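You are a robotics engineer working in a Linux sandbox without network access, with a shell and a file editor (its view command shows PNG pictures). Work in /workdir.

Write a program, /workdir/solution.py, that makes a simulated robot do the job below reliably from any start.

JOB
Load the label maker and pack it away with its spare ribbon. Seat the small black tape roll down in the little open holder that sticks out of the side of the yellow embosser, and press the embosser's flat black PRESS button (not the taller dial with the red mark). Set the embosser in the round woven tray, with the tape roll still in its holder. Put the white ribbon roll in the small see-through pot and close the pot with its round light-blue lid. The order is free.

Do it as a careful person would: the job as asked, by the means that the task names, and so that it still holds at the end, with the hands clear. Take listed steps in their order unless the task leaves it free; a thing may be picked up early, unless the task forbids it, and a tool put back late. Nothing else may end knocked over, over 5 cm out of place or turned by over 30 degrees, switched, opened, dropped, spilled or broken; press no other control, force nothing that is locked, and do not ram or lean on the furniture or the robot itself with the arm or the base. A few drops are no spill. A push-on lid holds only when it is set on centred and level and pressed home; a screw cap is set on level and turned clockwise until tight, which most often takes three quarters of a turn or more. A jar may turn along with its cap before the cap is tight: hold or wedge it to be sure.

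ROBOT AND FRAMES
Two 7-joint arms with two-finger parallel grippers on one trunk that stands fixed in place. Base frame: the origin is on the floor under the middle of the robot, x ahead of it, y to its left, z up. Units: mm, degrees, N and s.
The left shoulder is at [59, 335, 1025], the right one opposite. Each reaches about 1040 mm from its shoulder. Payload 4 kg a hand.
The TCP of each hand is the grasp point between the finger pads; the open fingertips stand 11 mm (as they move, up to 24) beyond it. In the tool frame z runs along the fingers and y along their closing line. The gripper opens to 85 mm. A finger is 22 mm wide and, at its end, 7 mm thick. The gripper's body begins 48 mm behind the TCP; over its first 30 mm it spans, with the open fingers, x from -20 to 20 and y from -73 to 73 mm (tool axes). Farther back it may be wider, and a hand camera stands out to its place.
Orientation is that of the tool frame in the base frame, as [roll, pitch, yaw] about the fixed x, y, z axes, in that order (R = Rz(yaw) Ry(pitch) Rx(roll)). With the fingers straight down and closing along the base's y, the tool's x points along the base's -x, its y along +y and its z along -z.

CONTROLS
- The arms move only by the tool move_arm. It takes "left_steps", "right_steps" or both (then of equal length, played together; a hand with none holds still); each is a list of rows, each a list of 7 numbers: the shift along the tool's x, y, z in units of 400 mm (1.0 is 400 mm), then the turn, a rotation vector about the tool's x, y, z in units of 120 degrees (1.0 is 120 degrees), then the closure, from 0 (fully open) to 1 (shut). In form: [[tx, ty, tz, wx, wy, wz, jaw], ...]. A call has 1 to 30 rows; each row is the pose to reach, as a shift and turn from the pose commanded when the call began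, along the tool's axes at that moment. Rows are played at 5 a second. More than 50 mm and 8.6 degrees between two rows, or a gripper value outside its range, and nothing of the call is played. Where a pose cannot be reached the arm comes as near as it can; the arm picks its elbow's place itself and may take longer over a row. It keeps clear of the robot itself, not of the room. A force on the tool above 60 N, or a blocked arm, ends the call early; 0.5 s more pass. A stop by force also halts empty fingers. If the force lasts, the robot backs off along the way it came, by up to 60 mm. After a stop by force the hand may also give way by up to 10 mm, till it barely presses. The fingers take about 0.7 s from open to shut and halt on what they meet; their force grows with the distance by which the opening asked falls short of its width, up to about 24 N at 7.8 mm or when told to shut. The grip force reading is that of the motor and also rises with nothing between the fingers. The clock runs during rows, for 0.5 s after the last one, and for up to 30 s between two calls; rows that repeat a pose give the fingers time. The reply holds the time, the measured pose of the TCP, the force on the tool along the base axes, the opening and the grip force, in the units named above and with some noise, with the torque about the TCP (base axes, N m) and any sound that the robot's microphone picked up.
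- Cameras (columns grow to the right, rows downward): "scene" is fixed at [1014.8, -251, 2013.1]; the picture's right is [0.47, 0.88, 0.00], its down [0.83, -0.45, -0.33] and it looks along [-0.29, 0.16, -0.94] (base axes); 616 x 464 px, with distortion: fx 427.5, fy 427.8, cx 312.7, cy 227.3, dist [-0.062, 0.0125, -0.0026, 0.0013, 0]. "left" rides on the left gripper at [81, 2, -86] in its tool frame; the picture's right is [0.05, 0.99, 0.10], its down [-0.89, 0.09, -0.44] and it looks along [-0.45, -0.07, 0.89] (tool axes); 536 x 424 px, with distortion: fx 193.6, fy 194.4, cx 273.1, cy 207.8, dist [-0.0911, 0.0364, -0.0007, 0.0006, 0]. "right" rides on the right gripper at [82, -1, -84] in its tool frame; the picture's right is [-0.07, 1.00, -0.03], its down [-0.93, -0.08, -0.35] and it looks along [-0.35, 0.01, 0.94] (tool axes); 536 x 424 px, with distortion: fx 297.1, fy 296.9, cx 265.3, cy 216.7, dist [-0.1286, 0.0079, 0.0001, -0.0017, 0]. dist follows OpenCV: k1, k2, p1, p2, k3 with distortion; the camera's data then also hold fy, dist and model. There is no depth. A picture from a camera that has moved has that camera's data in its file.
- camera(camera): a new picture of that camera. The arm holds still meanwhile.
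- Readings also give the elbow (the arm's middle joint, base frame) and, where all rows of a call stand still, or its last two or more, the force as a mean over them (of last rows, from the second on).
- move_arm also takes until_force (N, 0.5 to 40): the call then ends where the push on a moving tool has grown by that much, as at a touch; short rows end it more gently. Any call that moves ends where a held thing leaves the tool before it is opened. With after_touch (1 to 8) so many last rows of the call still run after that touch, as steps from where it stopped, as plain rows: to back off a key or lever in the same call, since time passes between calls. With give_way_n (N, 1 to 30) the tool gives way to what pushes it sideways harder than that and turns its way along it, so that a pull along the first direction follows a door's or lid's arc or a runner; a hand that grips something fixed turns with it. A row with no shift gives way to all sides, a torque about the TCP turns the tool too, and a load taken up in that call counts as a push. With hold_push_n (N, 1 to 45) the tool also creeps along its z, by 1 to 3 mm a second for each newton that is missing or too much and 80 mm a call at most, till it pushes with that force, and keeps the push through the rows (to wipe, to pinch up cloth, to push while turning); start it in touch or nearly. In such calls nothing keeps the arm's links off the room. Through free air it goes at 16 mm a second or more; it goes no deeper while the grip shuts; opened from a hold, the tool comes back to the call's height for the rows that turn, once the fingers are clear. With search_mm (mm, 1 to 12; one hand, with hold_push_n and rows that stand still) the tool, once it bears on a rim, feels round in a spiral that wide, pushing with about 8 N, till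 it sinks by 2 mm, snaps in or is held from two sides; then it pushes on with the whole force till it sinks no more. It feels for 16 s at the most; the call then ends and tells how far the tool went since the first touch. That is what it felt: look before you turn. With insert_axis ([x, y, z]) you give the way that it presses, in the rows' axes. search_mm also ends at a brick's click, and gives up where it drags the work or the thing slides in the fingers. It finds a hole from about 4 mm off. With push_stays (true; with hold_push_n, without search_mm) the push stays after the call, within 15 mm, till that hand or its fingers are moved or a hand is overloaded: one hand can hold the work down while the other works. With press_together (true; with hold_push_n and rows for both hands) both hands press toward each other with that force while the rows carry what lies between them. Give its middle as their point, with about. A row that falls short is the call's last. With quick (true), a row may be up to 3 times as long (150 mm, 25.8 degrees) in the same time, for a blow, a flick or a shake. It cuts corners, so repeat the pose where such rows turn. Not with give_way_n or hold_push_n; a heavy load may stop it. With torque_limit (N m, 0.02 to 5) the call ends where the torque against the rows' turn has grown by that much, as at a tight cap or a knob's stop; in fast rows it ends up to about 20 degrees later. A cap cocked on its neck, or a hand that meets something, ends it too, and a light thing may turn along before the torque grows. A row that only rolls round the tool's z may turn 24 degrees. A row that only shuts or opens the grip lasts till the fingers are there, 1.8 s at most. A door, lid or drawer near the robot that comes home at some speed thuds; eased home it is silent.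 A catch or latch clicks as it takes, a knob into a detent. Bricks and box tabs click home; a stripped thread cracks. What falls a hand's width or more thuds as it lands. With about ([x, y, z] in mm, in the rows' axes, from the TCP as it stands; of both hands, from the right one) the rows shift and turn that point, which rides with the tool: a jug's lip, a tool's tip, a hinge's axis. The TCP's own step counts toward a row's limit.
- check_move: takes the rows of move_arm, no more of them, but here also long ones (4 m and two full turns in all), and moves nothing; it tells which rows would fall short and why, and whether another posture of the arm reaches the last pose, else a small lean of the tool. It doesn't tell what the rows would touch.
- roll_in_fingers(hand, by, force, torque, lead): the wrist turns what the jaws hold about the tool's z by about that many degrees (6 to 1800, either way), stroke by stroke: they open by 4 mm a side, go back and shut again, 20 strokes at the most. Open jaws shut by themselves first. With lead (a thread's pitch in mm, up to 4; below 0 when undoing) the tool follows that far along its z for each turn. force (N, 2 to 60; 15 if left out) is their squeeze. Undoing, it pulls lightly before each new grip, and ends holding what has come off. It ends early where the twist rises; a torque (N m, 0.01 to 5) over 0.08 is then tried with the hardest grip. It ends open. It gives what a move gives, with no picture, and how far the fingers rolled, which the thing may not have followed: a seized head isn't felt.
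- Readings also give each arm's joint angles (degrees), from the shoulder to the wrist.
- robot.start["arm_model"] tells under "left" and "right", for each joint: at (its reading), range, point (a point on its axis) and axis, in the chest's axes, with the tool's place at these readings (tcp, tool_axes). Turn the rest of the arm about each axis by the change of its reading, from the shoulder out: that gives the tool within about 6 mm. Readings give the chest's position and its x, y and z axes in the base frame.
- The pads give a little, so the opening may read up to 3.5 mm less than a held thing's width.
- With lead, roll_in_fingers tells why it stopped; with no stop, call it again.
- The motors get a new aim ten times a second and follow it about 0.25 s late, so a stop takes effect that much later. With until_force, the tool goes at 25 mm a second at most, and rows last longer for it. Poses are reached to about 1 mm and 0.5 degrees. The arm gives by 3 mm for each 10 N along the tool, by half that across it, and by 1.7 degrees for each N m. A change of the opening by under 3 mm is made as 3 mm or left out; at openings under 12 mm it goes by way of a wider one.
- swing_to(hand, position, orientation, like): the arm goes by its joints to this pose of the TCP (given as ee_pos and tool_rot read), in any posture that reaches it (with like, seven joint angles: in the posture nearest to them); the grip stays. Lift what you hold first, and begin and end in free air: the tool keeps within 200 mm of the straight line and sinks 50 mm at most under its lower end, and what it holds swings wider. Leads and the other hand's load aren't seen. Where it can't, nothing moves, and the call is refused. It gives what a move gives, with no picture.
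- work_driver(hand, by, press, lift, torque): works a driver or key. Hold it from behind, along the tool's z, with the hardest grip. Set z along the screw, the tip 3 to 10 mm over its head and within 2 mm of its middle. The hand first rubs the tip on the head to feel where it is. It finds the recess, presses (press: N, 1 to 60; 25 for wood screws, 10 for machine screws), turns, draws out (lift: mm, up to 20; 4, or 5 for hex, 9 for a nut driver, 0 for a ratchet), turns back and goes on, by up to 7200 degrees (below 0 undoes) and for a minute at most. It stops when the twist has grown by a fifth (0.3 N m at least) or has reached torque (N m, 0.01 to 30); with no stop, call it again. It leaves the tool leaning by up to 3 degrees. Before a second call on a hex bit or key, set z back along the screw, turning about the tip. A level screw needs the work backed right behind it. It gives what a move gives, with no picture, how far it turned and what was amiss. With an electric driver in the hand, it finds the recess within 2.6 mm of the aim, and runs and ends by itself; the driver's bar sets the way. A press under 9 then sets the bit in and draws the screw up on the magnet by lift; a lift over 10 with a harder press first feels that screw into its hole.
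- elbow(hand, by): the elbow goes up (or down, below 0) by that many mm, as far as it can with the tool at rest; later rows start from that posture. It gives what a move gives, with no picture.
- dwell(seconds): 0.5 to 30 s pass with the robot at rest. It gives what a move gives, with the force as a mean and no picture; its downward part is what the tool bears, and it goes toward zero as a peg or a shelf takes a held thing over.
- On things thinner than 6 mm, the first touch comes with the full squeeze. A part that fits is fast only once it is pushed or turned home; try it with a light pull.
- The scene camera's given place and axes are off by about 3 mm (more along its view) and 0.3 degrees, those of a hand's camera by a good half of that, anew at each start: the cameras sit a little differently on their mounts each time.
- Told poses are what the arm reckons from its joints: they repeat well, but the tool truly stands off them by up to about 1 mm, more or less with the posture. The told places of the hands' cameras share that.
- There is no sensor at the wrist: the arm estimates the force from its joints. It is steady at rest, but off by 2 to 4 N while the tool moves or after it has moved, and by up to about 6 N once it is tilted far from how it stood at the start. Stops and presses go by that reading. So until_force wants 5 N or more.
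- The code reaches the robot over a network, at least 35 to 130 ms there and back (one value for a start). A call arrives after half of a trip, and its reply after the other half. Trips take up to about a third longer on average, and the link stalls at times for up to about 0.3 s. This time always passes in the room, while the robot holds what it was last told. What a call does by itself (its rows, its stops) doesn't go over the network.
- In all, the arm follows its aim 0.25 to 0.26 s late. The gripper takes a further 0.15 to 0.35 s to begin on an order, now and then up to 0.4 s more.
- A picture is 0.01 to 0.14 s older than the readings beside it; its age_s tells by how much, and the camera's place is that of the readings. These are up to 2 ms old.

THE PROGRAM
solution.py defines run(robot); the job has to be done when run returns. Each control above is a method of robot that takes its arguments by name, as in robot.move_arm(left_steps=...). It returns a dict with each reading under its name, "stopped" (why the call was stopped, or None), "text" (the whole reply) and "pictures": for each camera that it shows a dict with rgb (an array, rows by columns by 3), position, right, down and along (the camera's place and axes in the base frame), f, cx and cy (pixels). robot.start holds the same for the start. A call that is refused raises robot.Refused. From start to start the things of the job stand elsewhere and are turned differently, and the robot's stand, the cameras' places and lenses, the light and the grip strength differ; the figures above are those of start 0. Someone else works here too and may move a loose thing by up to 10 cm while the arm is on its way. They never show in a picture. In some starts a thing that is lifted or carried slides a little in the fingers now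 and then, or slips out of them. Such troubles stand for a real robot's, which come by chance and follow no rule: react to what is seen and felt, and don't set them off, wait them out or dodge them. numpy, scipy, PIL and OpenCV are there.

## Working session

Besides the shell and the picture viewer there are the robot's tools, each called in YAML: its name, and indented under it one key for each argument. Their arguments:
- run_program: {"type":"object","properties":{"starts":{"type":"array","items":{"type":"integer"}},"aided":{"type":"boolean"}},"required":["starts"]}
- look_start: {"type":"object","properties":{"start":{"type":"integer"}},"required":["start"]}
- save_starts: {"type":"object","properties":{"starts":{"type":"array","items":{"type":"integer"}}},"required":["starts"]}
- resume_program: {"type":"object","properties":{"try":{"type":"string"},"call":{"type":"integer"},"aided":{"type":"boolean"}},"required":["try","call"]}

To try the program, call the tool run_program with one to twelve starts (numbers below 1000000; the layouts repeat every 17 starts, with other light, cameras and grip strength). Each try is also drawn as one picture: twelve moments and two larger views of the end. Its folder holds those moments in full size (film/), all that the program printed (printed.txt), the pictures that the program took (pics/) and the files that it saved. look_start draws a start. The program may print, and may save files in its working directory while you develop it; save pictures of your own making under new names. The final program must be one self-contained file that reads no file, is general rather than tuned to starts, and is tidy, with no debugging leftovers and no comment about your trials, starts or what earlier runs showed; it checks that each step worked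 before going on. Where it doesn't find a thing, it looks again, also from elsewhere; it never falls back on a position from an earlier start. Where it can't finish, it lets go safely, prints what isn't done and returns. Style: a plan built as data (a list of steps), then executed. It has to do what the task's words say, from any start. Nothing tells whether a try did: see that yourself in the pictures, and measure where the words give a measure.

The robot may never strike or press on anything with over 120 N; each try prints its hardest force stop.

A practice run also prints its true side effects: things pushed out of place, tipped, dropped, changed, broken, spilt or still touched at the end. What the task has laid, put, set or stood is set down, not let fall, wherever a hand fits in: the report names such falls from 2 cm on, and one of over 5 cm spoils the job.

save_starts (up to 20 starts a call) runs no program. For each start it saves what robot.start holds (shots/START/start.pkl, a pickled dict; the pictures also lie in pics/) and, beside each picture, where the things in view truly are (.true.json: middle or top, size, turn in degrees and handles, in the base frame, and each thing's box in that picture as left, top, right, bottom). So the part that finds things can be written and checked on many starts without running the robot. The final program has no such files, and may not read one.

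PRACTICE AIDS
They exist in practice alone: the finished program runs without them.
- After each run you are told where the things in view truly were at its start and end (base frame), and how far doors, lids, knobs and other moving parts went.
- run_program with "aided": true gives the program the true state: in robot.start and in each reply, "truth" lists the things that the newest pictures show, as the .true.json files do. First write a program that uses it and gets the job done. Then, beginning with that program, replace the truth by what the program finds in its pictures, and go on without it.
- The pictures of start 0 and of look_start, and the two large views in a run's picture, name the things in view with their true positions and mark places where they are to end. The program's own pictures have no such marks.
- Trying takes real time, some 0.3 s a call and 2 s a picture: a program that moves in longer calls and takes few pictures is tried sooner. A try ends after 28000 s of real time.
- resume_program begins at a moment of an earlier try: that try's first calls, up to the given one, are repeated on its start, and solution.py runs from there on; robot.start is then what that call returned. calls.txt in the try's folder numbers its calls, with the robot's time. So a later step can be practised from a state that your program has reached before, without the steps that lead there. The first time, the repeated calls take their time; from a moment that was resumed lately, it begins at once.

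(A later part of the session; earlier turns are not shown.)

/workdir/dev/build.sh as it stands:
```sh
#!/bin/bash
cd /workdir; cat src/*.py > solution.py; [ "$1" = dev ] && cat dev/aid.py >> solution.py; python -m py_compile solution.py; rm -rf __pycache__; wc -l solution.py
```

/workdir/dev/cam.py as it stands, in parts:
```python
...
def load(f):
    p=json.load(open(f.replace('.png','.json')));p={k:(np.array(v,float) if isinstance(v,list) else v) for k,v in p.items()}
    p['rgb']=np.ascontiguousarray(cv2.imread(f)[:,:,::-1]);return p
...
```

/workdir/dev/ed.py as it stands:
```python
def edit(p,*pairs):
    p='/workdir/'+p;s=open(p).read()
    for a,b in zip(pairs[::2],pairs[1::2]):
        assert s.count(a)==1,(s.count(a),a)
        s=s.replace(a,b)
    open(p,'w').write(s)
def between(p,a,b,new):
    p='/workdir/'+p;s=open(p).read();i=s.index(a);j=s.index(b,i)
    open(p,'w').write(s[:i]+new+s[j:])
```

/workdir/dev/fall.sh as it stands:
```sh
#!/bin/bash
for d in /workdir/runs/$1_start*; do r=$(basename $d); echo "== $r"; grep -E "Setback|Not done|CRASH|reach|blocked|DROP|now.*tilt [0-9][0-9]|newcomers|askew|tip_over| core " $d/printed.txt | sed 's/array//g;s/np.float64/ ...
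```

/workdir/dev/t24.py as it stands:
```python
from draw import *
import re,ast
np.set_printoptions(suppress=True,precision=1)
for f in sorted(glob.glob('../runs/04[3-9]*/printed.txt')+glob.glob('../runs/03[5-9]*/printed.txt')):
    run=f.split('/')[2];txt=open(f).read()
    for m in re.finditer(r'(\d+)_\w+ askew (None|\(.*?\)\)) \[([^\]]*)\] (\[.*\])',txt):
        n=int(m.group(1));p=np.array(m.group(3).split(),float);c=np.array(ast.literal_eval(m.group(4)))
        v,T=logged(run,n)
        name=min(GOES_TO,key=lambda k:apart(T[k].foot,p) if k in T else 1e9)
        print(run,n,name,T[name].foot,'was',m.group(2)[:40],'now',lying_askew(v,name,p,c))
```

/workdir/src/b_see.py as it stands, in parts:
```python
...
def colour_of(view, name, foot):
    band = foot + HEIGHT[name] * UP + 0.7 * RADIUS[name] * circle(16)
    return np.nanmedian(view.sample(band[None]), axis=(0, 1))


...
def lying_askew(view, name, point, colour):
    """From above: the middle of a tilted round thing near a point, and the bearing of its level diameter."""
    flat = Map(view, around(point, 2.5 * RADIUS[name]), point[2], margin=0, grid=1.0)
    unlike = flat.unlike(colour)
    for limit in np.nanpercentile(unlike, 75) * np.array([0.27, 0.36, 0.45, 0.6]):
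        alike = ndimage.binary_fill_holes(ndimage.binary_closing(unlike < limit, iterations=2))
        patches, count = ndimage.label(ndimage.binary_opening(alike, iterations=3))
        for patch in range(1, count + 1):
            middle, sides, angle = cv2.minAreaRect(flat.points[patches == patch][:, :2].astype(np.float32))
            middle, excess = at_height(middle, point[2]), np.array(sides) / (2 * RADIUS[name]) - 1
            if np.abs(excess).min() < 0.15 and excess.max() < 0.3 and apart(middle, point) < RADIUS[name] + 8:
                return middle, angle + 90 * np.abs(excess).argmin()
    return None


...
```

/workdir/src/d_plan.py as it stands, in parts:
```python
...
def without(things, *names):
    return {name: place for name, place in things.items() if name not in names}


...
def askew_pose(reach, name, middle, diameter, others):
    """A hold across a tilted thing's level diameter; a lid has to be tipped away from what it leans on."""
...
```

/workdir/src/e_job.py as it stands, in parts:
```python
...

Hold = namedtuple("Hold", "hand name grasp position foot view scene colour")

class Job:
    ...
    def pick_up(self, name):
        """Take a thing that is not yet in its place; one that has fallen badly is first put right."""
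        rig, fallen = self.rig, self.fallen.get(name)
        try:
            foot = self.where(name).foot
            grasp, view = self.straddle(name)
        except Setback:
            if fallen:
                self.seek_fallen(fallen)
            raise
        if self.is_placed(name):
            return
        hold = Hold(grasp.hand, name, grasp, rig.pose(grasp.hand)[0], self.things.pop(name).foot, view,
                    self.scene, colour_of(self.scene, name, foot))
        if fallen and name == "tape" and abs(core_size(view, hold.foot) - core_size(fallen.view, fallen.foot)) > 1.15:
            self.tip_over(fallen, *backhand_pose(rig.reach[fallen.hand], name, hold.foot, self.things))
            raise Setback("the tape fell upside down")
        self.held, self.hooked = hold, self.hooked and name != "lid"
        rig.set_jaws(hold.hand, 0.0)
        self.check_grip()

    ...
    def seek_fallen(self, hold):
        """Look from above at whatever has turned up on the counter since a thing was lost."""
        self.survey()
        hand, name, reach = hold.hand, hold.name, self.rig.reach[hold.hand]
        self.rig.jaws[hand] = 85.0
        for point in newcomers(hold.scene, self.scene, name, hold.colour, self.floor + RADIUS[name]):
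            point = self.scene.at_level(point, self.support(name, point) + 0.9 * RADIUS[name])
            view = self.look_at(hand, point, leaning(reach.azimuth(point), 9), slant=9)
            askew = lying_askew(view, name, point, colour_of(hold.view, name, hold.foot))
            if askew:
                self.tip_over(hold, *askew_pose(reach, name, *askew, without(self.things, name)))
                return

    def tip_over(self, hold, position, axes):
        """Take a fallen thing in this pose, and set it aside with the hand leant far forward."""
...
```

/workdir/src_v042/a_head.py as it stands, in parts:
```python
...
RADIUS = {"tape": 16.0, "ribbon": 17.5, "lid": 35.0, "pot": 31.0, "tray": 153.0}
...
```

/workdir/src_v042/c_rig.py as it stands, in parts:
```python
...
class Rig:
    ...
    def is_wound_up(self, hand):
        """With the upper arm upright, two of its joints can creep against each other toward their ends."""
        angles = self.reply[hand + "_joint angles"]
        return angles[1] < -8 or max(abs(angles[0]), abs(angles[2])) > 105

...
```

View /workdir/dev/g.png

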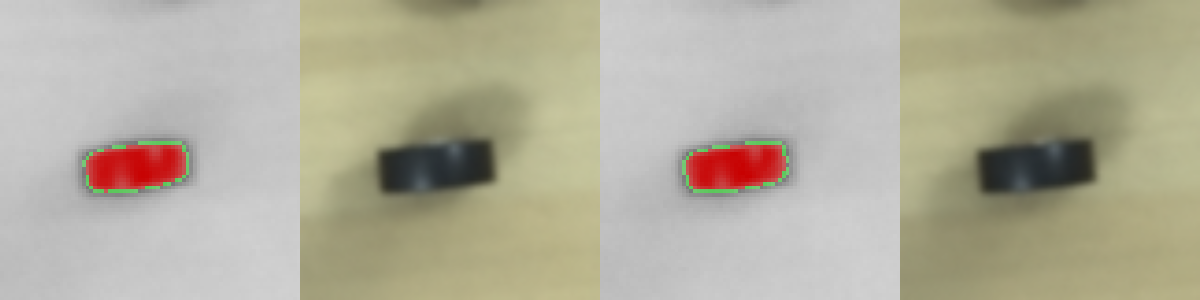

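```bash
cd /workdir/dev; cat > e.py <<'E'
from ed import *
edit('src/b_see.py',"np.array(sides) / (2 * RADIUS[name]) - 1","np.array(sides) / (2 * RADIUS[name] - 2) - 1")
edit('src/e_job.py','"hand name grasp position foot view scene colour"','"hand name grasp position foot view scene colour others"',
"""                    self.scene, colour_of(self.scene, name, foot))""","""                    self.scene, colour_of(self.scene, name, foot), without(self.things, name))""",
"""                self.tip_over(hold, *askew_pose(reach, name, *askew, without(self.things, name)))
""","""                self.things = dict(hold.others)
                self.tip_over(hold, *askew_pose(reach, name, *askew, hold.others))
""")
E
python e.py; python t24.py | cut -c1-170; cat aid.py
```

```text
043_start48 180 lid [723. 285. 887.] was (array([725.8, 281.4, 930.3]), np.float6 now (array([725.8, 281.4, 930.3]), np.float64(161.56504821777344))
044_start34 153 ribbon [685.   1. 898.] was (array([686.5,  -0.4, 919.2]), np.float6 now (array([686.5,  -0.5, 919.2]), np.float64(63.434959411621094))
044_start39 147 ribbon [643. 400. 915.] was (array([638.6, 401.2, 920.8]), np.float6 now (array([640.2, 401.3, 920.8]), np.float64(165.96376037597656))
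044_start39 219 lid [729. 196. 894.] was (array([729.7, 200.1, 936.6]), np.float6 now (array([729.7, 200.1, 936.6]), np.float64(180.0))
044_start47 145 ribbon [652. -55. 890.] was (array([653.7, -54.5, 912.9]), np.float6 now (array([653.7, -54.5, 912.9]), np.float64(99.46232223510742))
044_start47 201 lid [772. 308. 892.] was (array([771.3, 311.2, 928.7]), np.float6 now (array([771.3, 311.2, 928.7]), np.float64(45.0))
045_start36 95 tape [644.   3. 901.] was None now (array([641.7,   4.7, 920.6]), np.float64(90.0))
045_start36 121 tape [644.   3. 901.] was None now (array([642.2,   4.2, 920.6]), np.float64(90.0))
045_start36 147 tape [644.   3. 901.] was None now (array([642.2,   4.2, 920.6]), np.float64(90.0))
045_start36 173 tape [644.   3. 901.] was (array([642.2,   4.7, 920.6]), np.float6 now (array([641.7,   4.7, 920.6]), np.float64(90.0))
045_start36 222 ribbon [557. -85. 900.] was (array([558.7, -86.5, 921.9]), np.float6 now (array([558.7, -86.5, 921.9]), np.float64(11.309932708740234))
046_start36 95 tape [643.   1. 901.] was (array([641.2,   2.9, 920.6]), np.float6 now (array([641.2,   2.8, 920.6]), np.float64(78.69007110595703))
046_start36 162 ribbon [622. 211. 905.] was (array([624.1, 210.7, 921.9]), np.float6 now (array([624.1, 210.7, 921.9]), np.float64(172.40535736083984))
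046_start36 213 lid [715.  70. 897.] was (array([714.6,  73.4, 937.7]), np.float6 now (array([714.7,  73.3, 937.7]), np.float64(18.43494987487793))
046_start41 114 tape [689.   4. 899.] was None now (array([691. ,   3.1, 913.9]), np.float64(95.71059370040894))
046_start41 140 tape [689.   4. 899.] was (array([691.1,   3.2, 913.9]), np.float6 now (array([691. ,   3.1, 913.9]), np.float64(90.0))
046_start41 263 ribbon [572. 325. 910.] was (array([573.8, 325.5, 915.2]), np.float6 now (array([573.8, 325.5, 915.2]), np.float64(45.0))
046_start41 335 lid [636. 163. 888.] was (array([637.3, 166.5, 931. ]), np.float6 now (array([637.3, 166.5, 931. ]), np.float64(180.0))
046_start45 154 ribbon [702.  58. 891.] was (array([703.1,  55.3, 909.2]), np.float6 now (array([703. ,  55.3, 909.2]), np.float64(39.80556869506836))


# ======== development wrappers
import traceback, json as _json
np.set_printoptions(suppress=True, precision=1, linewidth=200)
NAMES={'embossing tape roll':'tape','ribbon roll':'ribbon','lid':'lid','weaning pot':'pot','seagrass tray':'tray','tape embosser':'embosser'}
RAW={};TRUE={};LOG=[];N=[0];JOB=[None]
def take_truth(t):
    RAW.clear()
    for x in t or []:
        n=NAMES.get(x['name'])
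        if n:
            RAW[n]=x
            p=Place(at_height(x['centre'],x['foot_top_z'][0]),x['yaw'] if n=='embosser' else 0.)
            if n=='embosser': p=Place(p.point([-21.5,0]),p.yaw)
            if n in TRUE and apart(TRUE[n].foot,p.foot)>3: print(f'      ~ {n} now {p.foot} (was {TRUE[n].foot}) tilt {x.get("tilt")}')
            TRUE[n]=p
class Spy:
    def __init__(s,r): s._r=r;s.start=r.start;s.Refused=r.Refused;take_truth(r.start.get('truth'))
    def __getattr__(s,k):
        f=getattr(s._r,k)
        def g(**kw):
            N[0]+=1;r=f(**kw)
            if k=='camera': take_truth(r.get('truth'));r['pictures'][kw['camera']]['id']=f"{N[0]:03d}_{kw['camera']}"
            else:
                x=[l[:150] for l in r['text'].split('\n') if not l.startswith(('left_','right_','time','chest','stopped','truth')) and 'joints allow' not in l and l.strip()]
                hs=[h for h in HANDS if h+'_steps' in kw]
                if r['stopped'] or any('heard' in l or 'reach' in l for l in x): print(f"    #{N[0]} t{r['time_s']}",(r['stopped'] or '')[:130],x,[(r[h+'_ee_pos'],r[h+'_wrist_force'],r[h+'_finger_gap']) for h in hs])
            return r
        return g
def wrapm(cls,name,after=None):
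    f=getattr(cls,name)
    def g(self,*a,**k):
        if after is None: print(f"#{N[0]} t{self.rig.reply['time_s']} {name}",*[x for x in a if isinstance(x,str)])
        r=f(self,*a,**k)
        if after: after(self,r,*a,**k)
        return r
    setattr(cls,name,g)
for m in ('survey','feel_counter','carry_embosser','move_embosser','pick_up','put_in_place','press','set_aside','inspect','seek_fallen','tip_over'):
    if hasattr(Job,m): wrapm(Job,m)
def _view(self,v,cam):
    LOG.append(dict(kind='view',id=v.picture['id'],gap=self.gap(cam) if cam in HANDS else 0,shift=self.camera_shift.get(cam,0),joints=self.reply[(cam if cam in HANDS else 'left')+'_joint angles'],pose=[x.tolist() for x in self.pose(cam if cam in HANDS else 'left')],true={k:[*p.foot,p.yaw,RAW.get(k,{}).get('tilt',-1)] for k,p in TRUE.items()}))
wrapm(Rig,'view',_view)
def _rec(self,r,view,name,area,level,expected=None):
    t=TRUE.get(name);LOG.append(dict(kind='rec',id=view.picture['id'],name=name,area=np.array(area).tolist(),level=float(level)))
    if r is None and 'scene' in view.picture['id'] and area[1][0]-area[0][0]<50: print('   ',view.picture['id'],name,'NOT SEEN at former place');return
    if r is None: print('   ',view.picture['id'],name,'NOT SEEN',t and t.foot);return
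    l=max([x[1] for x in sightings(view,name,around(r.foot,20),level,expected)],default=0)
    print('   ',view.picture['id'],name,r.foot,f'{r.yaw:.1f} like {l:.2f}',*(['err',r.foot-t.foot,f'{wrap(r.yaw-t.yaw):.1f} tilt',RAW.get(name,{}).get('tilt')] if t else []))
wrapm(Job,'recognise',_rec)
_ho=Job.held_offset
def _off(self,view):
    h=self.held;d=drift(h.view,view.placed_like(h.view),h.name,h.foot);p,A=self.rig.pose(h.hand)
    LOG.append(dict(kind='held',id=view.picture['id'],then=h.view.picture['id'],name=h.name,foot=h.foot.tolist()))
    print('   ',view.picture['id'],'held lean',h.grasp.lean,'gap',self.rig.gap(h.hand),'drift',d@turn_z(bearing(h.grasp.axes[:,0])),'offset',(h.position-h.foot-d)@h.grasp.axes,*(['true',(p-RAW[h.name]['centre'])@A+HEIGHT[h.name]/2*UP@h.grasp.axes,'tilt',RAW[h.name]['tilt']] if h.name in RAW else []))
    return _ho(self,view)
Job.held_offset=_off
_sa=stands_at
def stands_at(view,name,place,*a):
    f,sh=fit_at_height(view,name,place,showing={'embosser':.18,'tray':.25}.get(name,.45));print('   ',view.picture['id'],'stands_at',name,f.foot-place.foot,f'{sh:.2f}');return _sa(view,name,place,*a)
wrapm(Job,'true_up_camera',lambda s,r,h:print('    camera shift',h,round(s.rig.camera_shift[h],1)))
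wrapm(Job,'squeeze',lambda s,r,c,p:print(f'    give {r:.1f}',[s.rig.give(h) for h in HANDS],'z err',np.array([s.rig.pose(h)[0][2]-q[0][2] for h,q in s.hold_poses(c,p,0).items()])))
wrapm(Job,'feel_counter',lambda s,r:print('    floor',round(s.floor,1),TRUE.get('tray') and TRUE['tray'].foot[2]))
wrapm(Rig,'lower',lambda s,r,h,*a,**k:print(f'    lower short {r:.1f} give',s.give(h)))
wrapm(Rig,'swing_home',lambda s,r,h:print(f'    swing home {h} t',s.reply['time_s']))
_nc,_la=newcomers,lying_askew
def newcomers(*a):
    r=_nc(*a);print('    newcomers',r);return r
def lying_askew(v,*a):
    r=_la(v,*a);print('   ',v.picture['id'],'askew',r,a[1],a[2].round(3).tolist());return r
_ca=core_size
def core_size(v,f):
    r=_ca(v,f);print('   ',v.picture['id'],'core',r);return r
_pc=plan_carry
def plan_carry(*a):
    c=_pc(*a);print(f'    carry cost {c.cost:.0f}',c.goal,c.lift,c.tray_shift);return c
_run=run
def run(robot):
    try: _run(Spy(robot))
    except Exception: print('CRASH',traceback.format_exc())
    _json.dump(LOG,open('log.json','w'),default=float);print('calls',N[0]);print(' '*2500)
```

```bash
cd /workdir/dev; cat > e.py <<'E'
from ed import *
edit('src/b_see.py',"np.array(sides) / (2 * RADIUS[name] - 2) - 1","np.array(sides) / (2 * RADIUS[name] - 1) - 1","np.abs(excess).min() < 0.15","np.abs(excess).min() < 0.18")
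E
python e.py; python t24.py | cut -c1-170 | awk '{print $1,$2,$3,$(NF-3),$(NF-2),$NF}'; cd ..; dev/build.sh dev; cat dev/askew.py >> solution.py
```

```text
043_start48 180 lid (array([725.8, 281.4, np.float64(161.56504821777344))
044_start34 153 ribbon (array([686.5, -0.5, np.float64(63.434959411621094))
044_start39 147 ribbon (array([640.2, 401.3, np.float64(75.96376037597656))
044_start39 219 lid (array([729.7, 200.1, np.float64(180.0))
044_start47 145 ribbon (array([653.7, -54.5, np.float64(99.46232223510742))
044_start47 201 lid (array([771.3, 311.2, np.float64(45.0))
045_start36 95 tape (array([641.7, 4.7, np.float64(90.0))
045_start36 121 tape (array([642.2, 4.2, np.float64(90.0))
045_start36 147 tape (array([642.2, 4.2, np.float64(90.0))
045_start36 173 tape (array([641.7, 4.7, np.float64(90.0))
045_start36 222 ribbon (array([558.7, -86.5, np.float64(11.309932708740234))
046_start36 95 tape (array([641.2, 2.8, np.float64(78.69007110595703))
046_start36 162 ribbon (array([624.1, 210.7, np.float64(172.40535736083984))
046_start36 213 lid (array([714.7, 73.3, np.float64(18.43494987487793))
046_start41 114 tape , 3.1, np.float64(95.71059370040894))
046_start41 140 tape , 3.1, np.float64(90.0))
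046_start41 263 ribbon (array([573.8, 325.5, np.float64(45.0))
046_start41 335 lid 166.5, 931. np.float64(180.0))
046_start45 154 ribbon , 55.3, np.float64(39.80556869506836))
1663 solution.py
```

run_program:
  starts: [53,54]
  aided: true

```text
start 53: the program ran to its end; ended at 525 s after 279 calls; force stops 0; side effects: tape roll tipped; embossing tape roll was let fall 4 cm into its place; picture: runs/047_start53/film.png
truly, at the start (base frame, mm): embossing tape roll middle [621.0, -11.0, 913.0], turned 77.0 degrees; tape embosser tape bay top [754.0, -113.0, 916.0], turned -97.0 degrees; tape embosser press button middle [787.0, -51.0, 955.0], slid to -0.0 (shut 0.0, open 3.0); tape embosser middle [740.0, -66.0, 929.0], turned -97.0 degrees; seagrass tray middle [720.0, -344.0, 931.0], turned 151.0 degrees; ribbon roll middle [568.0, 2.0, 917.0], turned -82.0 degrees; weaning pot middle [706.0, 107.0, 931.0], turned -123.0 degrees; lid middle [604.0, 169.0, 912.0], turned -109.0 degrees; tape embosser size wheel middle [708.0, -40.0, 963.0], turned to 0.0 degrees (shut 0.0, open 180.0); stain brush middle [662.0, 361.0, 924.0], turned 35.0 degrees
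truly, at the end (base frame, mm): embossing tape roll middle [646.0, -27.0, 913.0], turned 105.0 degrees; tape embosser tape bay top [707.0, -404.0, 922.0], turned -101.0 degrees; tape embosser press button middle [744.0, -344.0, 961.0], slid to -0.0 (shut 0.0, open 3.0); tape embosser middle [696.0, -357.0, 935.0], turned -101.0 degrees; seagrass tray middle [719.0, -343.0, 931.0], turned 151.0 degrees; weaning pot middle [708.0, 107.0, 931.0], turned -133.0 degrees; stained shirt middle [688.0, 559.0, 919.0], turned -92.0 degrees; stain brush middle [662.0, 361.0, 924.0], turned 35.0 degrees; tape embosser size wheel middle [666.0, -329.0, 969.0], turned to 0.0 degrees (shut 0.0, open 180.0)
truly, parts that move: tape embosser press button slides from 0 (shut) to 3 (open) mm: -0 at the start, -0 to -0 on the way, -0 at the end; tape embosser size wheel turns from 0 (shut) to 180 (open) degrees: 0 at the start, 0 to 0 on the way, 0 at the end; sorting island colours bin turns from 0 (shut) to 38 (open) degrees: -0 at the start, -0 to -0 on the way, -0 at the end

start 54: the program ran to its end; ended at 658 s after 381 calls; force stops 0; side effects: weaning pot was pushed out of place; weaning pot/cap is still touched; picture: runs/047_start54/film.png
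truly, at the start (base frame, mm): embossing tape roll middle [698.0, 234.0, 907.0], turned -159.0 degrees; tape embosser tape bay top [837.0, 57.0, 910.0], turned -82.0 degrees; tape embosser press button middle [853.0, 126.0, 950.0], slid to -0.0 (shut 0.0, open 3.0); tape embosser middle [811.0, 99.0, 924.0], turned -82.0 degrees; seagrass tray middle [780.0, -171.0, 925.0], turned 110.0 degrees; ribbon roll middle [579.0, 203.0, 911.0], turned 120.0 degrees; weaning pot middle [715.0, 361.0, 925.0], turned -7.0 degrees
truly, at the end (base frame, mm): embossing tape roll middle [767.0, -233.0, 923.0], turned -114.0 degrees; tape embosser tape bay top [769.0, -231.0, 916.0], turned -100.0 degrees; tape embosser press button middle [805.0, -171.0, 956.0], slid to -0.0 (shut 0.0, open 3.0); tape embosser middle [757.0, -184.0, 930.0], turned -100.0 degrees; seagrass tray middle [780.0, -171.0, 925.0], turned 110.0 degrees; ribbon roll middle [754.0, 425.0, 915.0], turned -167.0 degrees; weaning pot middle [754.0, 425.0, 925.0], turned -8.0 degrees; lid middle [417.0, 520.0, 1066.0], turned -35.0 degrees; stain brush middle [599.0, 497.0, 918.0], turned 60.0 degrees; stained shirt middle [654.0, 672.0, 914.0], turned -84.0 degrees; worn sock middle [832.0, 526.0, 904.0], its own corners [[791.0, 607.0, 904.0], [800.0, 447.0, 904.0], [869.0, 446.0, 904.0], [860.0, 607.0, 904.0]], 100% lying open
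truly, parts that move: tape embosser press button slides from 0 (shut) to 3 (open) mm: -0 at the start, -0 to 3 on the way, -0 at the end; tape embosser size wheel turns from 0 (shut) to 180 (open) degrees: 0 at the start, 0 to 0 on the way, 0 at the end; sorting island colours bin turns from 0 (shut) to 38 (open) degrees: -0 at the start, -0 to -0 on the way, -0 at the end; trouser press start button slides from 0 (shut) to 3 (open) mm: -0 at the start, -0 to -0 on the way, -0 at the end
```

```bash
cd /workdir; dev/fall.sh 047 | cut -c1-170
```

```text
== 047_start53
DROP tape side
      ~ tape now [646. -27. 907.] (was [621. -11. 907.]) tilt 180
Setback: the tape is not in the fingers
    #74 t141.6  ['right hand out of reach, approached as far as the arm can: row 3 (row 3: joint 7 at its end (1 is at the shoulde
    #75 t142.6  ['right hand out of reach, approached as far as the arm can: row 2 (row 2: joint 6, 7 at its end (1 is at the shou
    newcomers [([653., -29., 922.])]
    079_right askew (([645.3, -25.4, 920.4]), (45.0)) [652.5 -28.7 920.4] [3.888000011444092, 0.06199999898672104, -0.008000000379
#79 t150.2 tip_over
    #80 t152.3  ['right hand out of reach, approached as far as the arm can: row 5 (row 5: joint 7 at its end (1 is at the shoulde
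Setback: the right arm fell short of a pose
    #85 t161.7  ['right hand out of reach, approached as far as the arm can: row 3 (row 3: joint 6, 7 at its end (1 is at the shou
    #86 t162.7  ['right hand out of reach, approached as far as the arm can: row 2 (row 2: joint 6, 7 at its end (1 is at the shou
    newcomers [([653., -29., 922.])]
    090_right askew (([645. , -24.7, 920.4]), (45.0)) [652.5 -28.7 920.4] [3.888000011444092, 0.06199999898672104, -0.008000000379
#90 t170.4 tip_over
    #91 t172.2  ['right hand out of reach, approached as far as the arm can: row 5 (row 5: joint 7 at its end (1 is at the shoulde
Setback: the right arm fell short of a pose
    #96 t181.9  ['right hand out of reach, approached as far as the arm can: row 3 (row 3: joint 6, 7 at its end (1 is at the shou
    #97 t182.9  ['right hand out of reach, approached as far as the arm can: row 2 (row 2: joint 6, 7 at its end (1 is at the shou
    newcomers [([653., -29., 922.])]
    101_right askew (([645.5, -25.7, 920.4]), (90.0)) [652.5 -28.7 920.4] [3.888000011444092, 0.06199999898672104, -0.008000000379
#101 t190.6 tip_over
    #102 t192.7  ['right hand out of reach, approached as far as the arm can: row 4 (row 4: joint 6, 7 at its end (1 is at the sho
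Setback: the right arm fell short of a pose
    #107 t202.3  ['right hand out of reach, approached as far as the arm can: row 3 (row 3: joint 6, 7 at its end (1 is at the sho
    #108 t203.3  ['right hand out of reach, approached as far as the arm can: row 2 (row 2: joint 6, 7 at its end (1 is at the sho
    newcomers [([653., -29., 922.])]
    112_right askew (([645. , -25.7, 920.4]), (45.0)) [652.5 -28.7 920.4] [3.888000011444092, 0.06199999898672104, -0.008000000379
#112 t211.0 tip_over
    #113 t213.0  ['right hand out of reach, approached as far as the arm can: row 5 (row 5: joint 7 at its end (1 is at the should
Setback: the right arm fell short of a pose
    120_right core -2.0364946587633375
    058_right core -0.06114205166826947
#120 t225.4 tip_over
    #122 t231.0  ['right hand out of reach, approached as far as the arm can: row 14 (row 14: joint 7 at its end (1 is at the shou
Setback: the right arm fell short of a pose
    #127 t240.7  ['right hand out of reach, approached as far as the arm can: row 3 (row 3: joint 6, 7 at its end (1 is at the sho
    #128 t241.7  ['right hand out of reach, approached as far as the arm can: row 2 (row 2: joint 6, 7 at its end (1 is at the sho
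    newcomers [([653., -29., 922.])]
    132_right askew (([645.3, -25.4, 920.4]), (45.0)) [652.5 -28.7 920.4] [3.888000011444092, 0.06199999898672104, -0.008000000379
#132 t249.5 tip_over
    #133 t251.5  ['right hand out of reach, approached as far as the arm can: row 5 (row 5: joint 7 at its end (1 is at the should
Setback: the right arm fell short of a pose
    #138 t260.8  ['right hand out of reach, approached as far as the arm can: row 3 (row 3: joint 7 at its end (1 is at the should
    #139 t261.8  ['right hand out of reach, approached as far as the arm can: row 2 (row 2: joint 6, 7 at its end (1 is at the sho
    newcomers [([653., -29., 922.])]
    143_right askew (([645.5, -25.7, 920.4]), (90.0)) [652.5 -28.7 920.4] [3.888000011444092, 0.06199999898672104, -0.008000000379
#143 t269.4 tip_over
    #144 t271.1  ['right hand out of reach, approached as far as the arm can: row 4 (row 4: joint 7 at its end (1 is at the should
Setback: the right arm fell short of a pose
    #149 t280.4  ['right hand out of reach, approached as far as the arm can: row 3 (row 3: joint 7 at its end (1 is at the should
    #150 t281.5  ['right hand out of reach, approached as far as the arm can: row 2 (row 2: joint 6, 7 at its end (1 is at the sho
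    newcomers [([653., -29., 922.])]
    154_right askew (([645.5, -25.7, 920.4]), (90.0)) [652.5 -28.7 920.4] [3.888000011444092, 0.06199999898672104, -0.008000000379
#154 t290.7 tip_over
    #155 t292.3  ['right hand out of reach, approached as far as the arm can: row 4 (row 4: joint 7 at its end (1 is at the should
Setback: the right arm fell short of a pose
    #160 t303.3  ['right hand out of reach, approached as far as the arm can: row 3 (row 3: joint 7 at its end (1 is at the should
    #161 t304.3  ['right hand out of reach, approached as far as the arm can: row 2 (row 2: joint 6, 7 at its end (1 is at the sho
    newcomers [([653., -29., 922.])]
    165_right askew (([645. , -25.2, 920.4]), (45.0)) [652.5 -28.7 920.4] [3.888000011444092, 0.06199999898672104, -0.008000000379
#165 t313.6 tip_over
    #166 t315.5  ['right hand out of reach, approached as far as the arm can: row 5 (row 5: joint 7 at its end (1 is at the should
Setback: the right arm fell short of a pose
DROP ribbon side
Setback: the ribbon is not in the fingers
DROP lid pot
      ~ lid now [717.  71. 900.] (was [604. 169. 907.]) tilt 59
Setback: the lid is not in the fingers
    newcomers [([719.,  67., 941.])]
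    229_left askew (([716.5,  73.9, 937.5]), (26.56505012512207)) [718.2  68.  937.5] [5.428999900817871, -0.00800000037997961, -0
#229 t434.8 tip_over
Setback: the lid is not where it was
Not done: the tape roll sits in its holder
Not done: the PRESS button has been pressed
== 047_start54
Setback: stopped in row 12 (left hand): the held thing left the tool; the commanded pose is now the measured one
    071_right core 0.23479751915055563
    059_left core 0.3246101057047184
DROP ribbon side
Setback: the ribbon is not in the fingers
DROP lid pot
Setback: the lid is not in the fingers
      ~ lid now [ 710.  302. 1006.] (was [640. 416. 901.]) tilt 180
      ~ lid now [710. 326. 961.] (was [ 710.  302. 1006.]) tilt 180
Setback: the lid didn't go over the pot's rim
      ~ lid now [628. 396. 901.] (was [710. 326. 961.]) tilt 180
      ~ lid now [ 710.  300. 1006.] (was [628. 396. 901.]) tilt 179
      ~ lid now [712. 339. 960.] (was [ 710.  300. 1006.]) tilt 179
Setback: the lid didn't go over the pot's rim
      ~ lid now [604. 320. 901.] (was [712. 339. 960.]) tilt 180
      ~ lid now [ 703.  315. 1006.] (was [604. 320. 901.]) tilt 179
      ~ lid now [710. 354. 959.] (was [ 703.  315. 1006.]) tilt 179
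Setback: the lid didn't go over the pot's rim
      ~ lid now [608. 240. 901.] (was [710. 354. 959.]) tilt 180
      ~ lid now [ 697.  332. 1003.] (was [608. 240. 901.]) tilt 177
      ~ lid now [709. 368. 957.] (was [ 697.  332. 1003.]) tilt 177
Setback: the lid didn't go over the pot's rim
      ~ lid now [684. 212. 901.] (was [709. 368. 957.]) tilt 180
      ~ lid now [ 684.  356. 1004.] (was [684. 212. 901.]) tilt 177
      ~ lid now [705. 389. 957.] (was [ 684.  356. 1004.]) tilt 177
Setback: the lid didn't go over the pot's rim
      ~ lid now [625. 163. 901.] (was [705. 389. 957.]) tilt 180
      ~ lid now [ 670.  404. 1006.] (was [625. 163. 901.]) tilt 178
      ~ lid now [706. 417. 959.] (was [ 670.  404. 1006.]) tilt 178
Setback: the lid didn't go over the pot's rim
      ~ lid now [ 417.  520. 1050.] (was [706. 417. 959.]) tilt 166
      ~ lid now [639. 195. 997.] (was [ 417.  520. 1050.]) tilt 165
      ~ lid now [ 416.  520. 1050.] (was [639. 195. 997.]) tilt 166
    newcomers [([751., 427., 937.]), ([759., 323., 937.])]
      ~ lid now [697. 400. 996.] (was [ 416.  520. 1050.]) tilt 162
    321_left askew None [757.9 410.6 976.5] [5.103000164031982, -0.009999999776482582, -0.06599999964237213]
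      ~ lid now [696. 322. 996.] (was [697. 400. 996.]) tilt 162
    323_left askew None [758.4 324.1 933.5] [5.103000164031982, -0.009999999776482582, -0.06599999964237213]
Setback: the lid is not where it was
      ~ lid now [ 416.  520. 1050.] (was [696. 322. 996.]) tilt 166
      ~ lid now [ 673.  411. 1062.] (was [ 416.  521. 1050.]) tilt 151
      ~ lid now [ 552.  326. 1062.] (was [ 673.  411. 1062.]) tilt 151
      ~ lid now [ 691.  300. 1064.] (was [ 552.  326. 1062.]) tilt 151
      ~ lid now [ 695.  118. 1064.] (was [ 691.  300. 1064.]) tilt 151
      ~ lid now [ 536.  124. 1062.] (was [ 695.  118. 1064.]) tilt 151
      ~ lid now [ 416.  521. 1050.] (was [ 536.  124. 1062.]) tilt 166
    newcomers [([751., 427., 937.]), ([759., 323., 937.])]
      ~ lid now [697. 400. 996.] (was [ 417.  520. 1050.]) tilt 162
    349_left askew None [757.9 410.6 976.5] [5.103000164031982, -0.009999999776482582, -0.06599999964237213]
      ~ lid now [697. 321. 995.] (was [697. 400. 996.]) tilt 162
    351_left askew None [758.4 324.1 933.5] [5.103000164031982, -0.009999999776482582, -0.06599999964237213]
Setback: the lid is nowhere to be seen
      ~ lid now [ 417.  519. 1050.] (was [697. 321. 995.]) tilt 166
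      ~ lid now [ 673.  412. 1063.] (was [ 417.  519. 1050.]) tilt 151
      ~ lid now [ 552.  326. 1061.] (was [ 673.  412. 1063.]) tilt 151
      ~ lid now [ 693.  299. 1062.] (was [ 552.  326. 1061.]) tilt 151
      ~ lid now [ 695.  117. 1063.] (was [ 693.  299. 1062.]) tilt 151
      ~ lid now [ 537.  123. 1062.] (was [ 695.  117. 1063.]) tilt 151
      ~ lid now [ 417.  519. 1050.] (was [ 537.  123. 1062.]) tilt 166
    newcomers [([751., 427., 937.]), ([759., 323., 937.])]
      ~ lid now [697. 401. 996.] (was [ 418.  518. 1050.]) tilt 162
    377_left askew None [757.9 410.6 976.5] [5.103000164031982, -0.009999999776482582, -0.06599999964237213]
      ~ lid now [697. 321. 996.] (was [697. 401. 996.]) tilt 162
    379_left askew None [758.4 324.1 933.5] [5.103000164031982, -0.009999999776482582, -0.06599999964237213]
Setback: the lid is nowhere to be seen
      ~ lid now [ 417.  520. 1049.] (was [697. 321. 996.]) tilt 166
Not done: the pot is closed with its lid
```

```bash
cd /workdir; python - <<'E'
import glob,re
tot=0
for f in sorted(glob.glob('runs/*/printed.txt')):
    cur=None;out=[]
    t=open(f).read()
    if 'put_in_place' in t: tot+=1
    for l in t.split('\n'):
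        m=re.match(r'#\d+ t[\d.]+ (pick_up|put_in_place) (\w+)',l)
        if m: cur=m.group(2)
        if 'held thing left' in l and l.startswith('    #'): out.append((cur,re.search(r'\[\(\[(.*?)\]',l).group(1)))
    if out: print(f.split('/')[1],out)
print(tot)
E
grep -n -B8 -A3 '#74 t' runs/047_start53/printed.txt | cut -c1-400; python - <<'E'
import json
L=json.load(open('/workdir/runs/047_start53/log.json'))
import numpy as np
for x in L:
    if x['kind']=='view' and x['id'][:3] in('073','079','084','120','117'): A=np.array(x['pose'][1]);print(x['id'],x['joints'],np.round(x['pose'][0]),np.degrees(np.arctan2(A[1,0],A[0,0])),np.degrees(np.arccos(-A[2,2])))
E
```

```text
019_start9 [('ribbon', '679.9, 53.3, 1017.2')]
020_start13 [('ribbon', '637.8, 105.6, 1020.1')]
020_start15 [('tape', '723.6, -55.7, 1029.5')]
020_start22 [('tape', '657.2, -11.8, 1029.0')]
036_start50 [('lid', '665.8, 344.4, 1029.1')]
042_start107 [('tape', '652.2, -50.9, 1030.6')]
042_start110 [('ribbon', '567.2, -184.9, 1033.8')]
043_start48 [('tape', '646.1, 28.6, 1024.2'), ('tape', '653.2, -52.7, 1024.4')]
045_start36 [('tape', '611.2, -63.4, 1006.5')]
046_start41 [('tape', '701.4, 93.4, 1025.1'), ('tape', '693.1, -33.8, 1025.7'), ('tape', '686.3, -59.9, 1022.5')]
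047_start54 [('tape', '707.1, 173.7, 1031.8'), ('tape', '707.2, 173.6, 1031.5'), ('lid', '704.6, 184.3, 951.7')]
104
87-    071_scene tray [ 717.7 -341.2  906. ] 0.0 like 1.04 err [-1.3  1.8 -1. ] 0.0 tilt 0
88-    071_scene embosser [ 699.9 -332.9  911.3] -101.7 like 0.96 err [-0.2  3.  -1.7] -0.7 tilt 0
89-    071_scene lid [603.5 171.5 906. ] -0.0 like 1.50 err [-0.5  2.5 -1. ] -0.0 tilt 0
90-    071_scene pot [705.9 107.7 906. ] 0.0 like 1.50 err [-0.1  0.7 -1. ] 0.0 tilt 0
91-    071_scene tape [644.7 -24.2 906. ] 0.0 like 0.94 err [-1.3  2.8 -1. ] 0.0 tilt 180
92-    071_scene ribbon [567.    4.9 906. ] 0.0 like 1.50 err [-1.   1.9 -1. ] 0.0 tilt 0
93-#71 t135.8 pick_up tape
94-    073_right tape [645.4 -25.5 906. ] 0.0 like 1.50 err [-0.6  1.5 -1. ] 0.0 tilt 180
95:    #74 t141.6  ['right hand out of reach, approached as far as the arm can: row 3 (row 3: joint 7 at its end (1 is at the shoulder); short by 21.0 mm and 0.0 degrees)'] [([625.1, -28.6, 1010.0], [-0.7, -0.4, 1.2], 46.2)]
96:#74 t141.6 seek_fallen
97:#74 t141.6 survey
98-    #75 t142.6  ['right hand out of reach, approached as far as the arm can: row 2 (row 2: joint 6, 7 at its end (1 is at the shoulder); short by 11.0 mm and 0.0 degree'] [([623.2, -29.4, 1019.7], [-0.3, 0.4, 0.7], 46.2)]
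99-    077_scene tray [ 717.7 -341.2  906. ] 0.0 like 1.04 err [-1.3  1.8 -1. ] 0.0 tilt 0
100-    077_scene embosser [ 700.  -332.9  911.3] -101.7 like 0.91 err [-0.1  3.  -1.7] -0.7 tilt 0
073_right [55.6, 52.3, 75.9, 53.1, 128.1, -99.7, -175.8] [ 580.  -36. 1031.] 7.300000000000001 2.6000000000002164
079_right [58.7, 55.9, 91.9, 63.9, 115.2, -98.6, -143.9] [ 596.  -64. 1030.] 27.199999999999996 9.000550961895014
084_right [57.2, 59.2, 94.2, 53.9, 113.2, -107.8, -170.2] [ 579.  -37. 1031.] 7.699999999999999 2.899999999999816
117_right [33.4, 57.1, 65.0, 28.5, 123.7, -108.2, -89.6] [ 658.  -89. 1031.] 97.7 3.0149490440320563
120_right [43.9, 61.8, 65.2, 42.9, 123.3, -95.7, -88.1] [644. -27. 934.] 97.7 3.206237421165559
```

```bash
cd /workdir/dev; cat > e.py <<'E'
from ed import *
edit('src/c_rig.py','''"""With the upper arm upright, two of its joints can creep against each other toward their ends."""''',
'''"""Two joints of the upper arm can creep against each other toward their ends, and the wrist can flip."""''',
"return angles[1] < -8 or max(abs(angles[0]), abs(angles[2])) > 105","return angles[1] < -8 or max(abs(angles[0]), abs(angles[2])) > 105 or angles[5] < 0")
E
python e.py; cd ..; python - <<'E'
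import json,glob
m=[]
for f in glob.glob('runs/04[0-4]*/log.json'):
    for x in json.load(open(f)):
        if x['kind']=='view' and 'joints' in x: m.append((x['joints'][5],f,x['id']))
print(sorted(m)[:8])
E
dev/build.sh; python -m pyflakes solution.py 2>&1 | head; awk 'length>120' solution.py | wc -l
```

```text
[(26.2, 'runs/042_start114/log.json', '065_right'), (26.9, 'runs/042_start105/log.json', '041_right'), (29.6, 'runs/043_start48/log.json', '034_left'), (30.1, 'runs/042_start107/log.json', '030_left'), (33.6, 'runs/042_start112/log.json', '043_right'), (33.8, 'runs/042_start107/log.json', '045_right'), (34.1, 'runs/044_start47/log.json', '034_right'), (34.2, 'runs/044_start39/log.json', '031_left')]
1582 solution.py
python3.13: No module named pyflakes
0
```

run_program:
  starts: [115]

```text
start 115: the program ran to its end; ended at 251 s after 144 calls; force stops 0; side effects: none; picture: runs/048_start115/film.png
truly, at the start (base frame, mm): embossing tape roll middle [681.0, -57.0, 903.0], turned 36.0 degrees; tape embosser tape bay top [653.0, 150.0, 906.0], turned 97.0 degrees; tape embosser press button middle [636.0, 82.0, 946.0], slid to -0.0 (shut 0.0, open 3.0); tape embosser middle [678.0, 108.0, 920.0], turned 97.0 degrees; seagrass tray middle [714.0, -282.0, 921.0], turned -176.0 degrees; ribbon roll middle [604.0, -110.0, 907.0], turned -93.0 degrees; weaning pot middle [751.0, 348.0, 921.0], turned 163.0 degrees; lid middle [687.0, 243.0, 902.0], turned -78.0 degrees; stain brush middle [642.0, 408.0, 914.0], turned 17.0 degrees; tape embosser size wheel middle [715.0, 91.0, 953.0], turned to 0.0 degrees (shut 0.0, open 180.0)
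truly, at the end (base frame, mm): embossing tape roll middle [667.0, -223.0, 919.0], turned -115.0 degrees; tape embosser tape bay top [666.0, -224.0, 912.0], turned 100.0 degrees; tape embosser press button middle [653.0, -293.0, 952.0], slid to -0.0 (shut 0.0, open 3.0); tape embosser middle [694.0, -264.0, 926.0], turned 100.0 degrees; seagrass tray middle [712.0, -280.0, 921.0], turned -176.0 degrees; weaning pot middle [750.0, 348.0, 921.0], turned 162.0 degrees; stain brush middle [642.0, 408.0, 914.0], turned 17.0 degrees; stained shirt middle [665.0, 581.0, 910.0], turned -93.0 degrees; lid middle [750.0, 348.0, 944.0], turned -69.0 degrees; tape embosser size wheel middle [732.0, -279.0, 959.0], turned to 0.0 degrees (shut 0.0, open 180.0)
truly, parts that move: tape embosser press button slides from 0 (shut) to 3 (open) mm: -0 at the start, -0 to 3 on the way, -0 at the end; tape embosser size wheel turns from 0 (shut) to 180 (open) degrees: 0 at the start, 0 to 0 on the way, 0 at the end; sorting island colours bin turns from 0 (shut) to 38 (open) degrees: -0 at the start, -0 to -0 on the way, -0 at the end; sorting island darks bin turns from 0 (shut) to 38 (open) degrees: -0 at the start, -0 to -0 on the way, -0 at the end
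Done: the arms are ready
Done: the counter's height is known
Done: the left camera is trued up
Done: the right camera is trued up
Done: the embosser stands in the tray
Done: the tape roll sits in its holder
Done: the PRESS button has been pressed
Done: the ribbon roll lies in the pot
Done: the pot is closed with its lid
```

View /workdir/runs/048_start115/film.png

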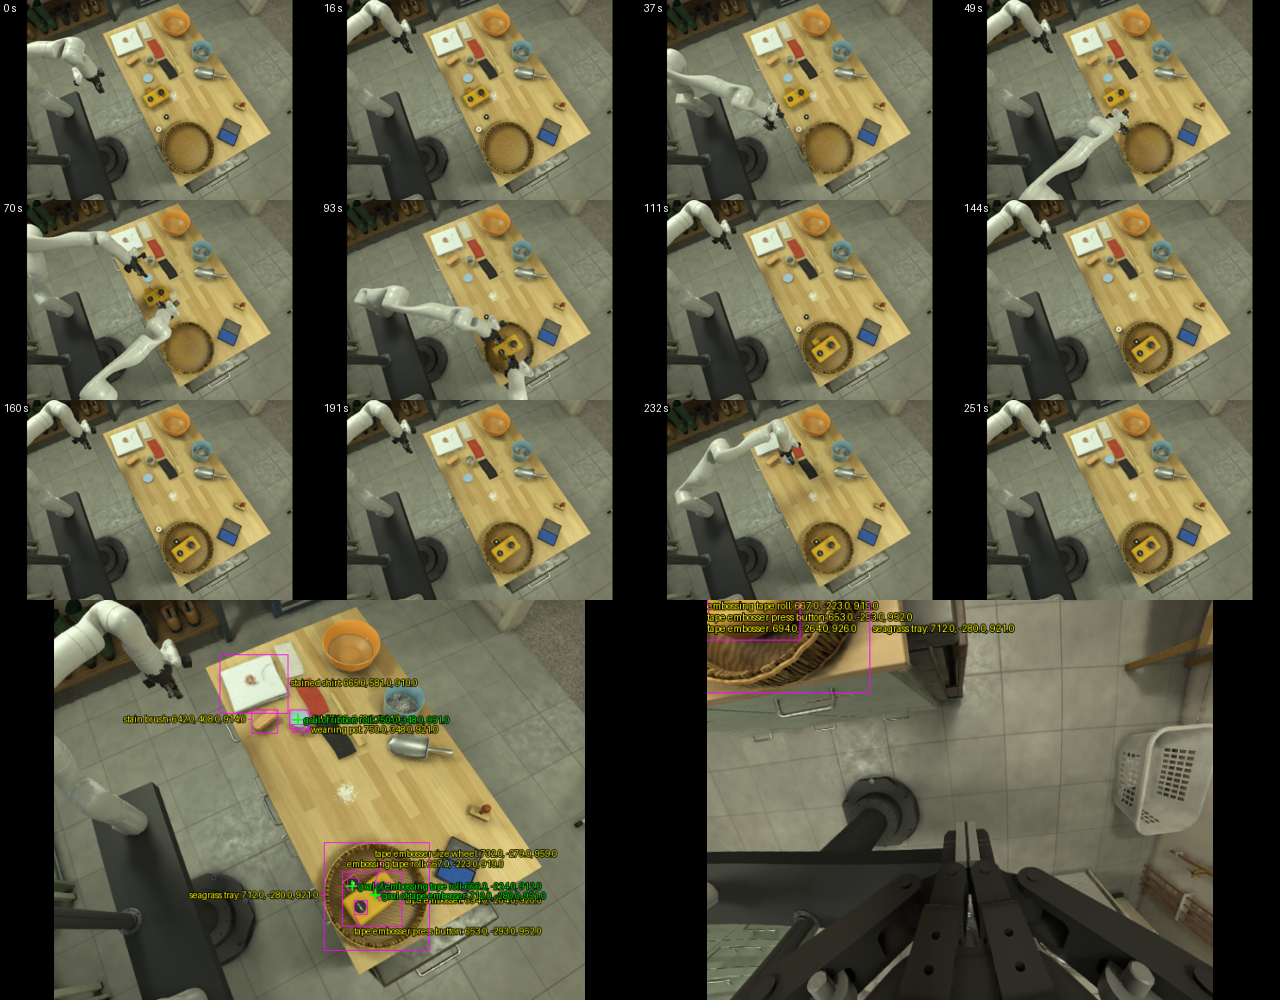

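```bash
cd /workdir; cp -r src src_v048; python - <<'E'
import ast,re
s=open('solution.py').read();t=ast.parse(s)
names=set()
for n in ast.walk(t):
    if isinstance(n,(ast.FunctionDef,ast.ClassDef)): names.add(n.name)
for n in t.body:
    if isinstance(n,ast.Assign):
        for x in ast.walk(n.targets[0]):
            if isinstance(x,ast.Name): names.add(x.id)
for n in ast.walk(t):
    if isinstance(n,ast.Attribute) and isinstance(n.ctx,ast.Store): names.add(n.attr)
print([n for n in names if len(re.findall(r'\b'+n+r'\b',s))<2])
for f in ast.walk(t):
    if isinstance(f,ast.FunctionDef):
        st={x.id for x in ast.walk(f) if isinstance(x,ast.Name) and isinstance(x.ctx,ast.Store)}|{a.arg for a in f.args.args}
        ld={x.id for x in ast.walk(f) if isinstance(x,ast.Name) and isinstance(x.ctx,ast.Load)}
        u=st-ld-{'_','self'}
        if u: print(f.name,u)
E
grep -n '#' solution.py | cut -c1-150; grep -n 'open(\|print(' solution.py
```

```text
['run']
14:# Shapes of the things, in mm; heights count from the thing's foot.
19:# The embosser's own frame: origin under the body's middle, x to the holder, y to the button.
30:# ---------------------------------------------------------------- geometry
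186:# ---------------------------------------------------------------- seeing
572:# ---------------------------------------------------------------- moving
699:# ---------------------------------------------------------------- choosing poses
713:LADEN_MARGIN = 8.0  # at full stretch an arm sinks under the embosser's weight
783:        overhang = np.maximum(front - foot[0] + 80 * np.cos(np.radians(azimuths)), 0)  # on the way in
788:    extra = 0.1 * np.abs(skews) + np.repeat([12, 0], 5)  # from over the body, the hand hides the embosser
844:                if x[2] < -0.2:  # the camera would hang under the hand
948:# ---------------------------------------------------------------- the job
950:USUAL_COUNTER_HEIGHT = 900.0  # only where the search by touch begins
952:HARDEST_PRESS = 45.0  # N; the arm pushes with about 1 N for each mm that its aim lies too deep
953:RESTING_DEPTH = 29.0  # deeper pushes are kept brief, as the arm can't hold them
958:# The lid's way onto the pot: how far ahead of it, how deep its low edge is under the rim, and its tilt.
980:    # Getting about
1026:    # Finding things
1181:    # The embosser
1309:    # The small things
1399:        aside = -35 * heading(bearing(axes[:, 0])) * (target == "pot")  # its rim shows best from here
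1444:        rig.shift(hand, -drawn_back * UP, step=1.5, hold=22)  # the tips may cling to the lid for a while
1489:    # Pressing
1533:# ---------------------------------------------------------------- the plan
858:def footprint(embosser, height=0.0):
865:    return apart(footprint(things["embosser"]), things["tray"].foot).max() < TRAY_FLOOR_RADIUS + 10
913:            if apart(footprint(goal), tray).max() < TRAY_FLOOR_RADIUS - 4:
931:        rooms = [clearance(footprint(stop, 8.0), without(things, "embosser")) for stop in stops]
1303:        view.hide(np.vstack([footprint(embosser), footprint(embosser, HEIGHT["embosser"])]))
1563:        print(f"Setback: {trouble}")
1582:        print(f"{'Done' if step in done and step.check() else 'Not done'}: {step.outcome}")
```

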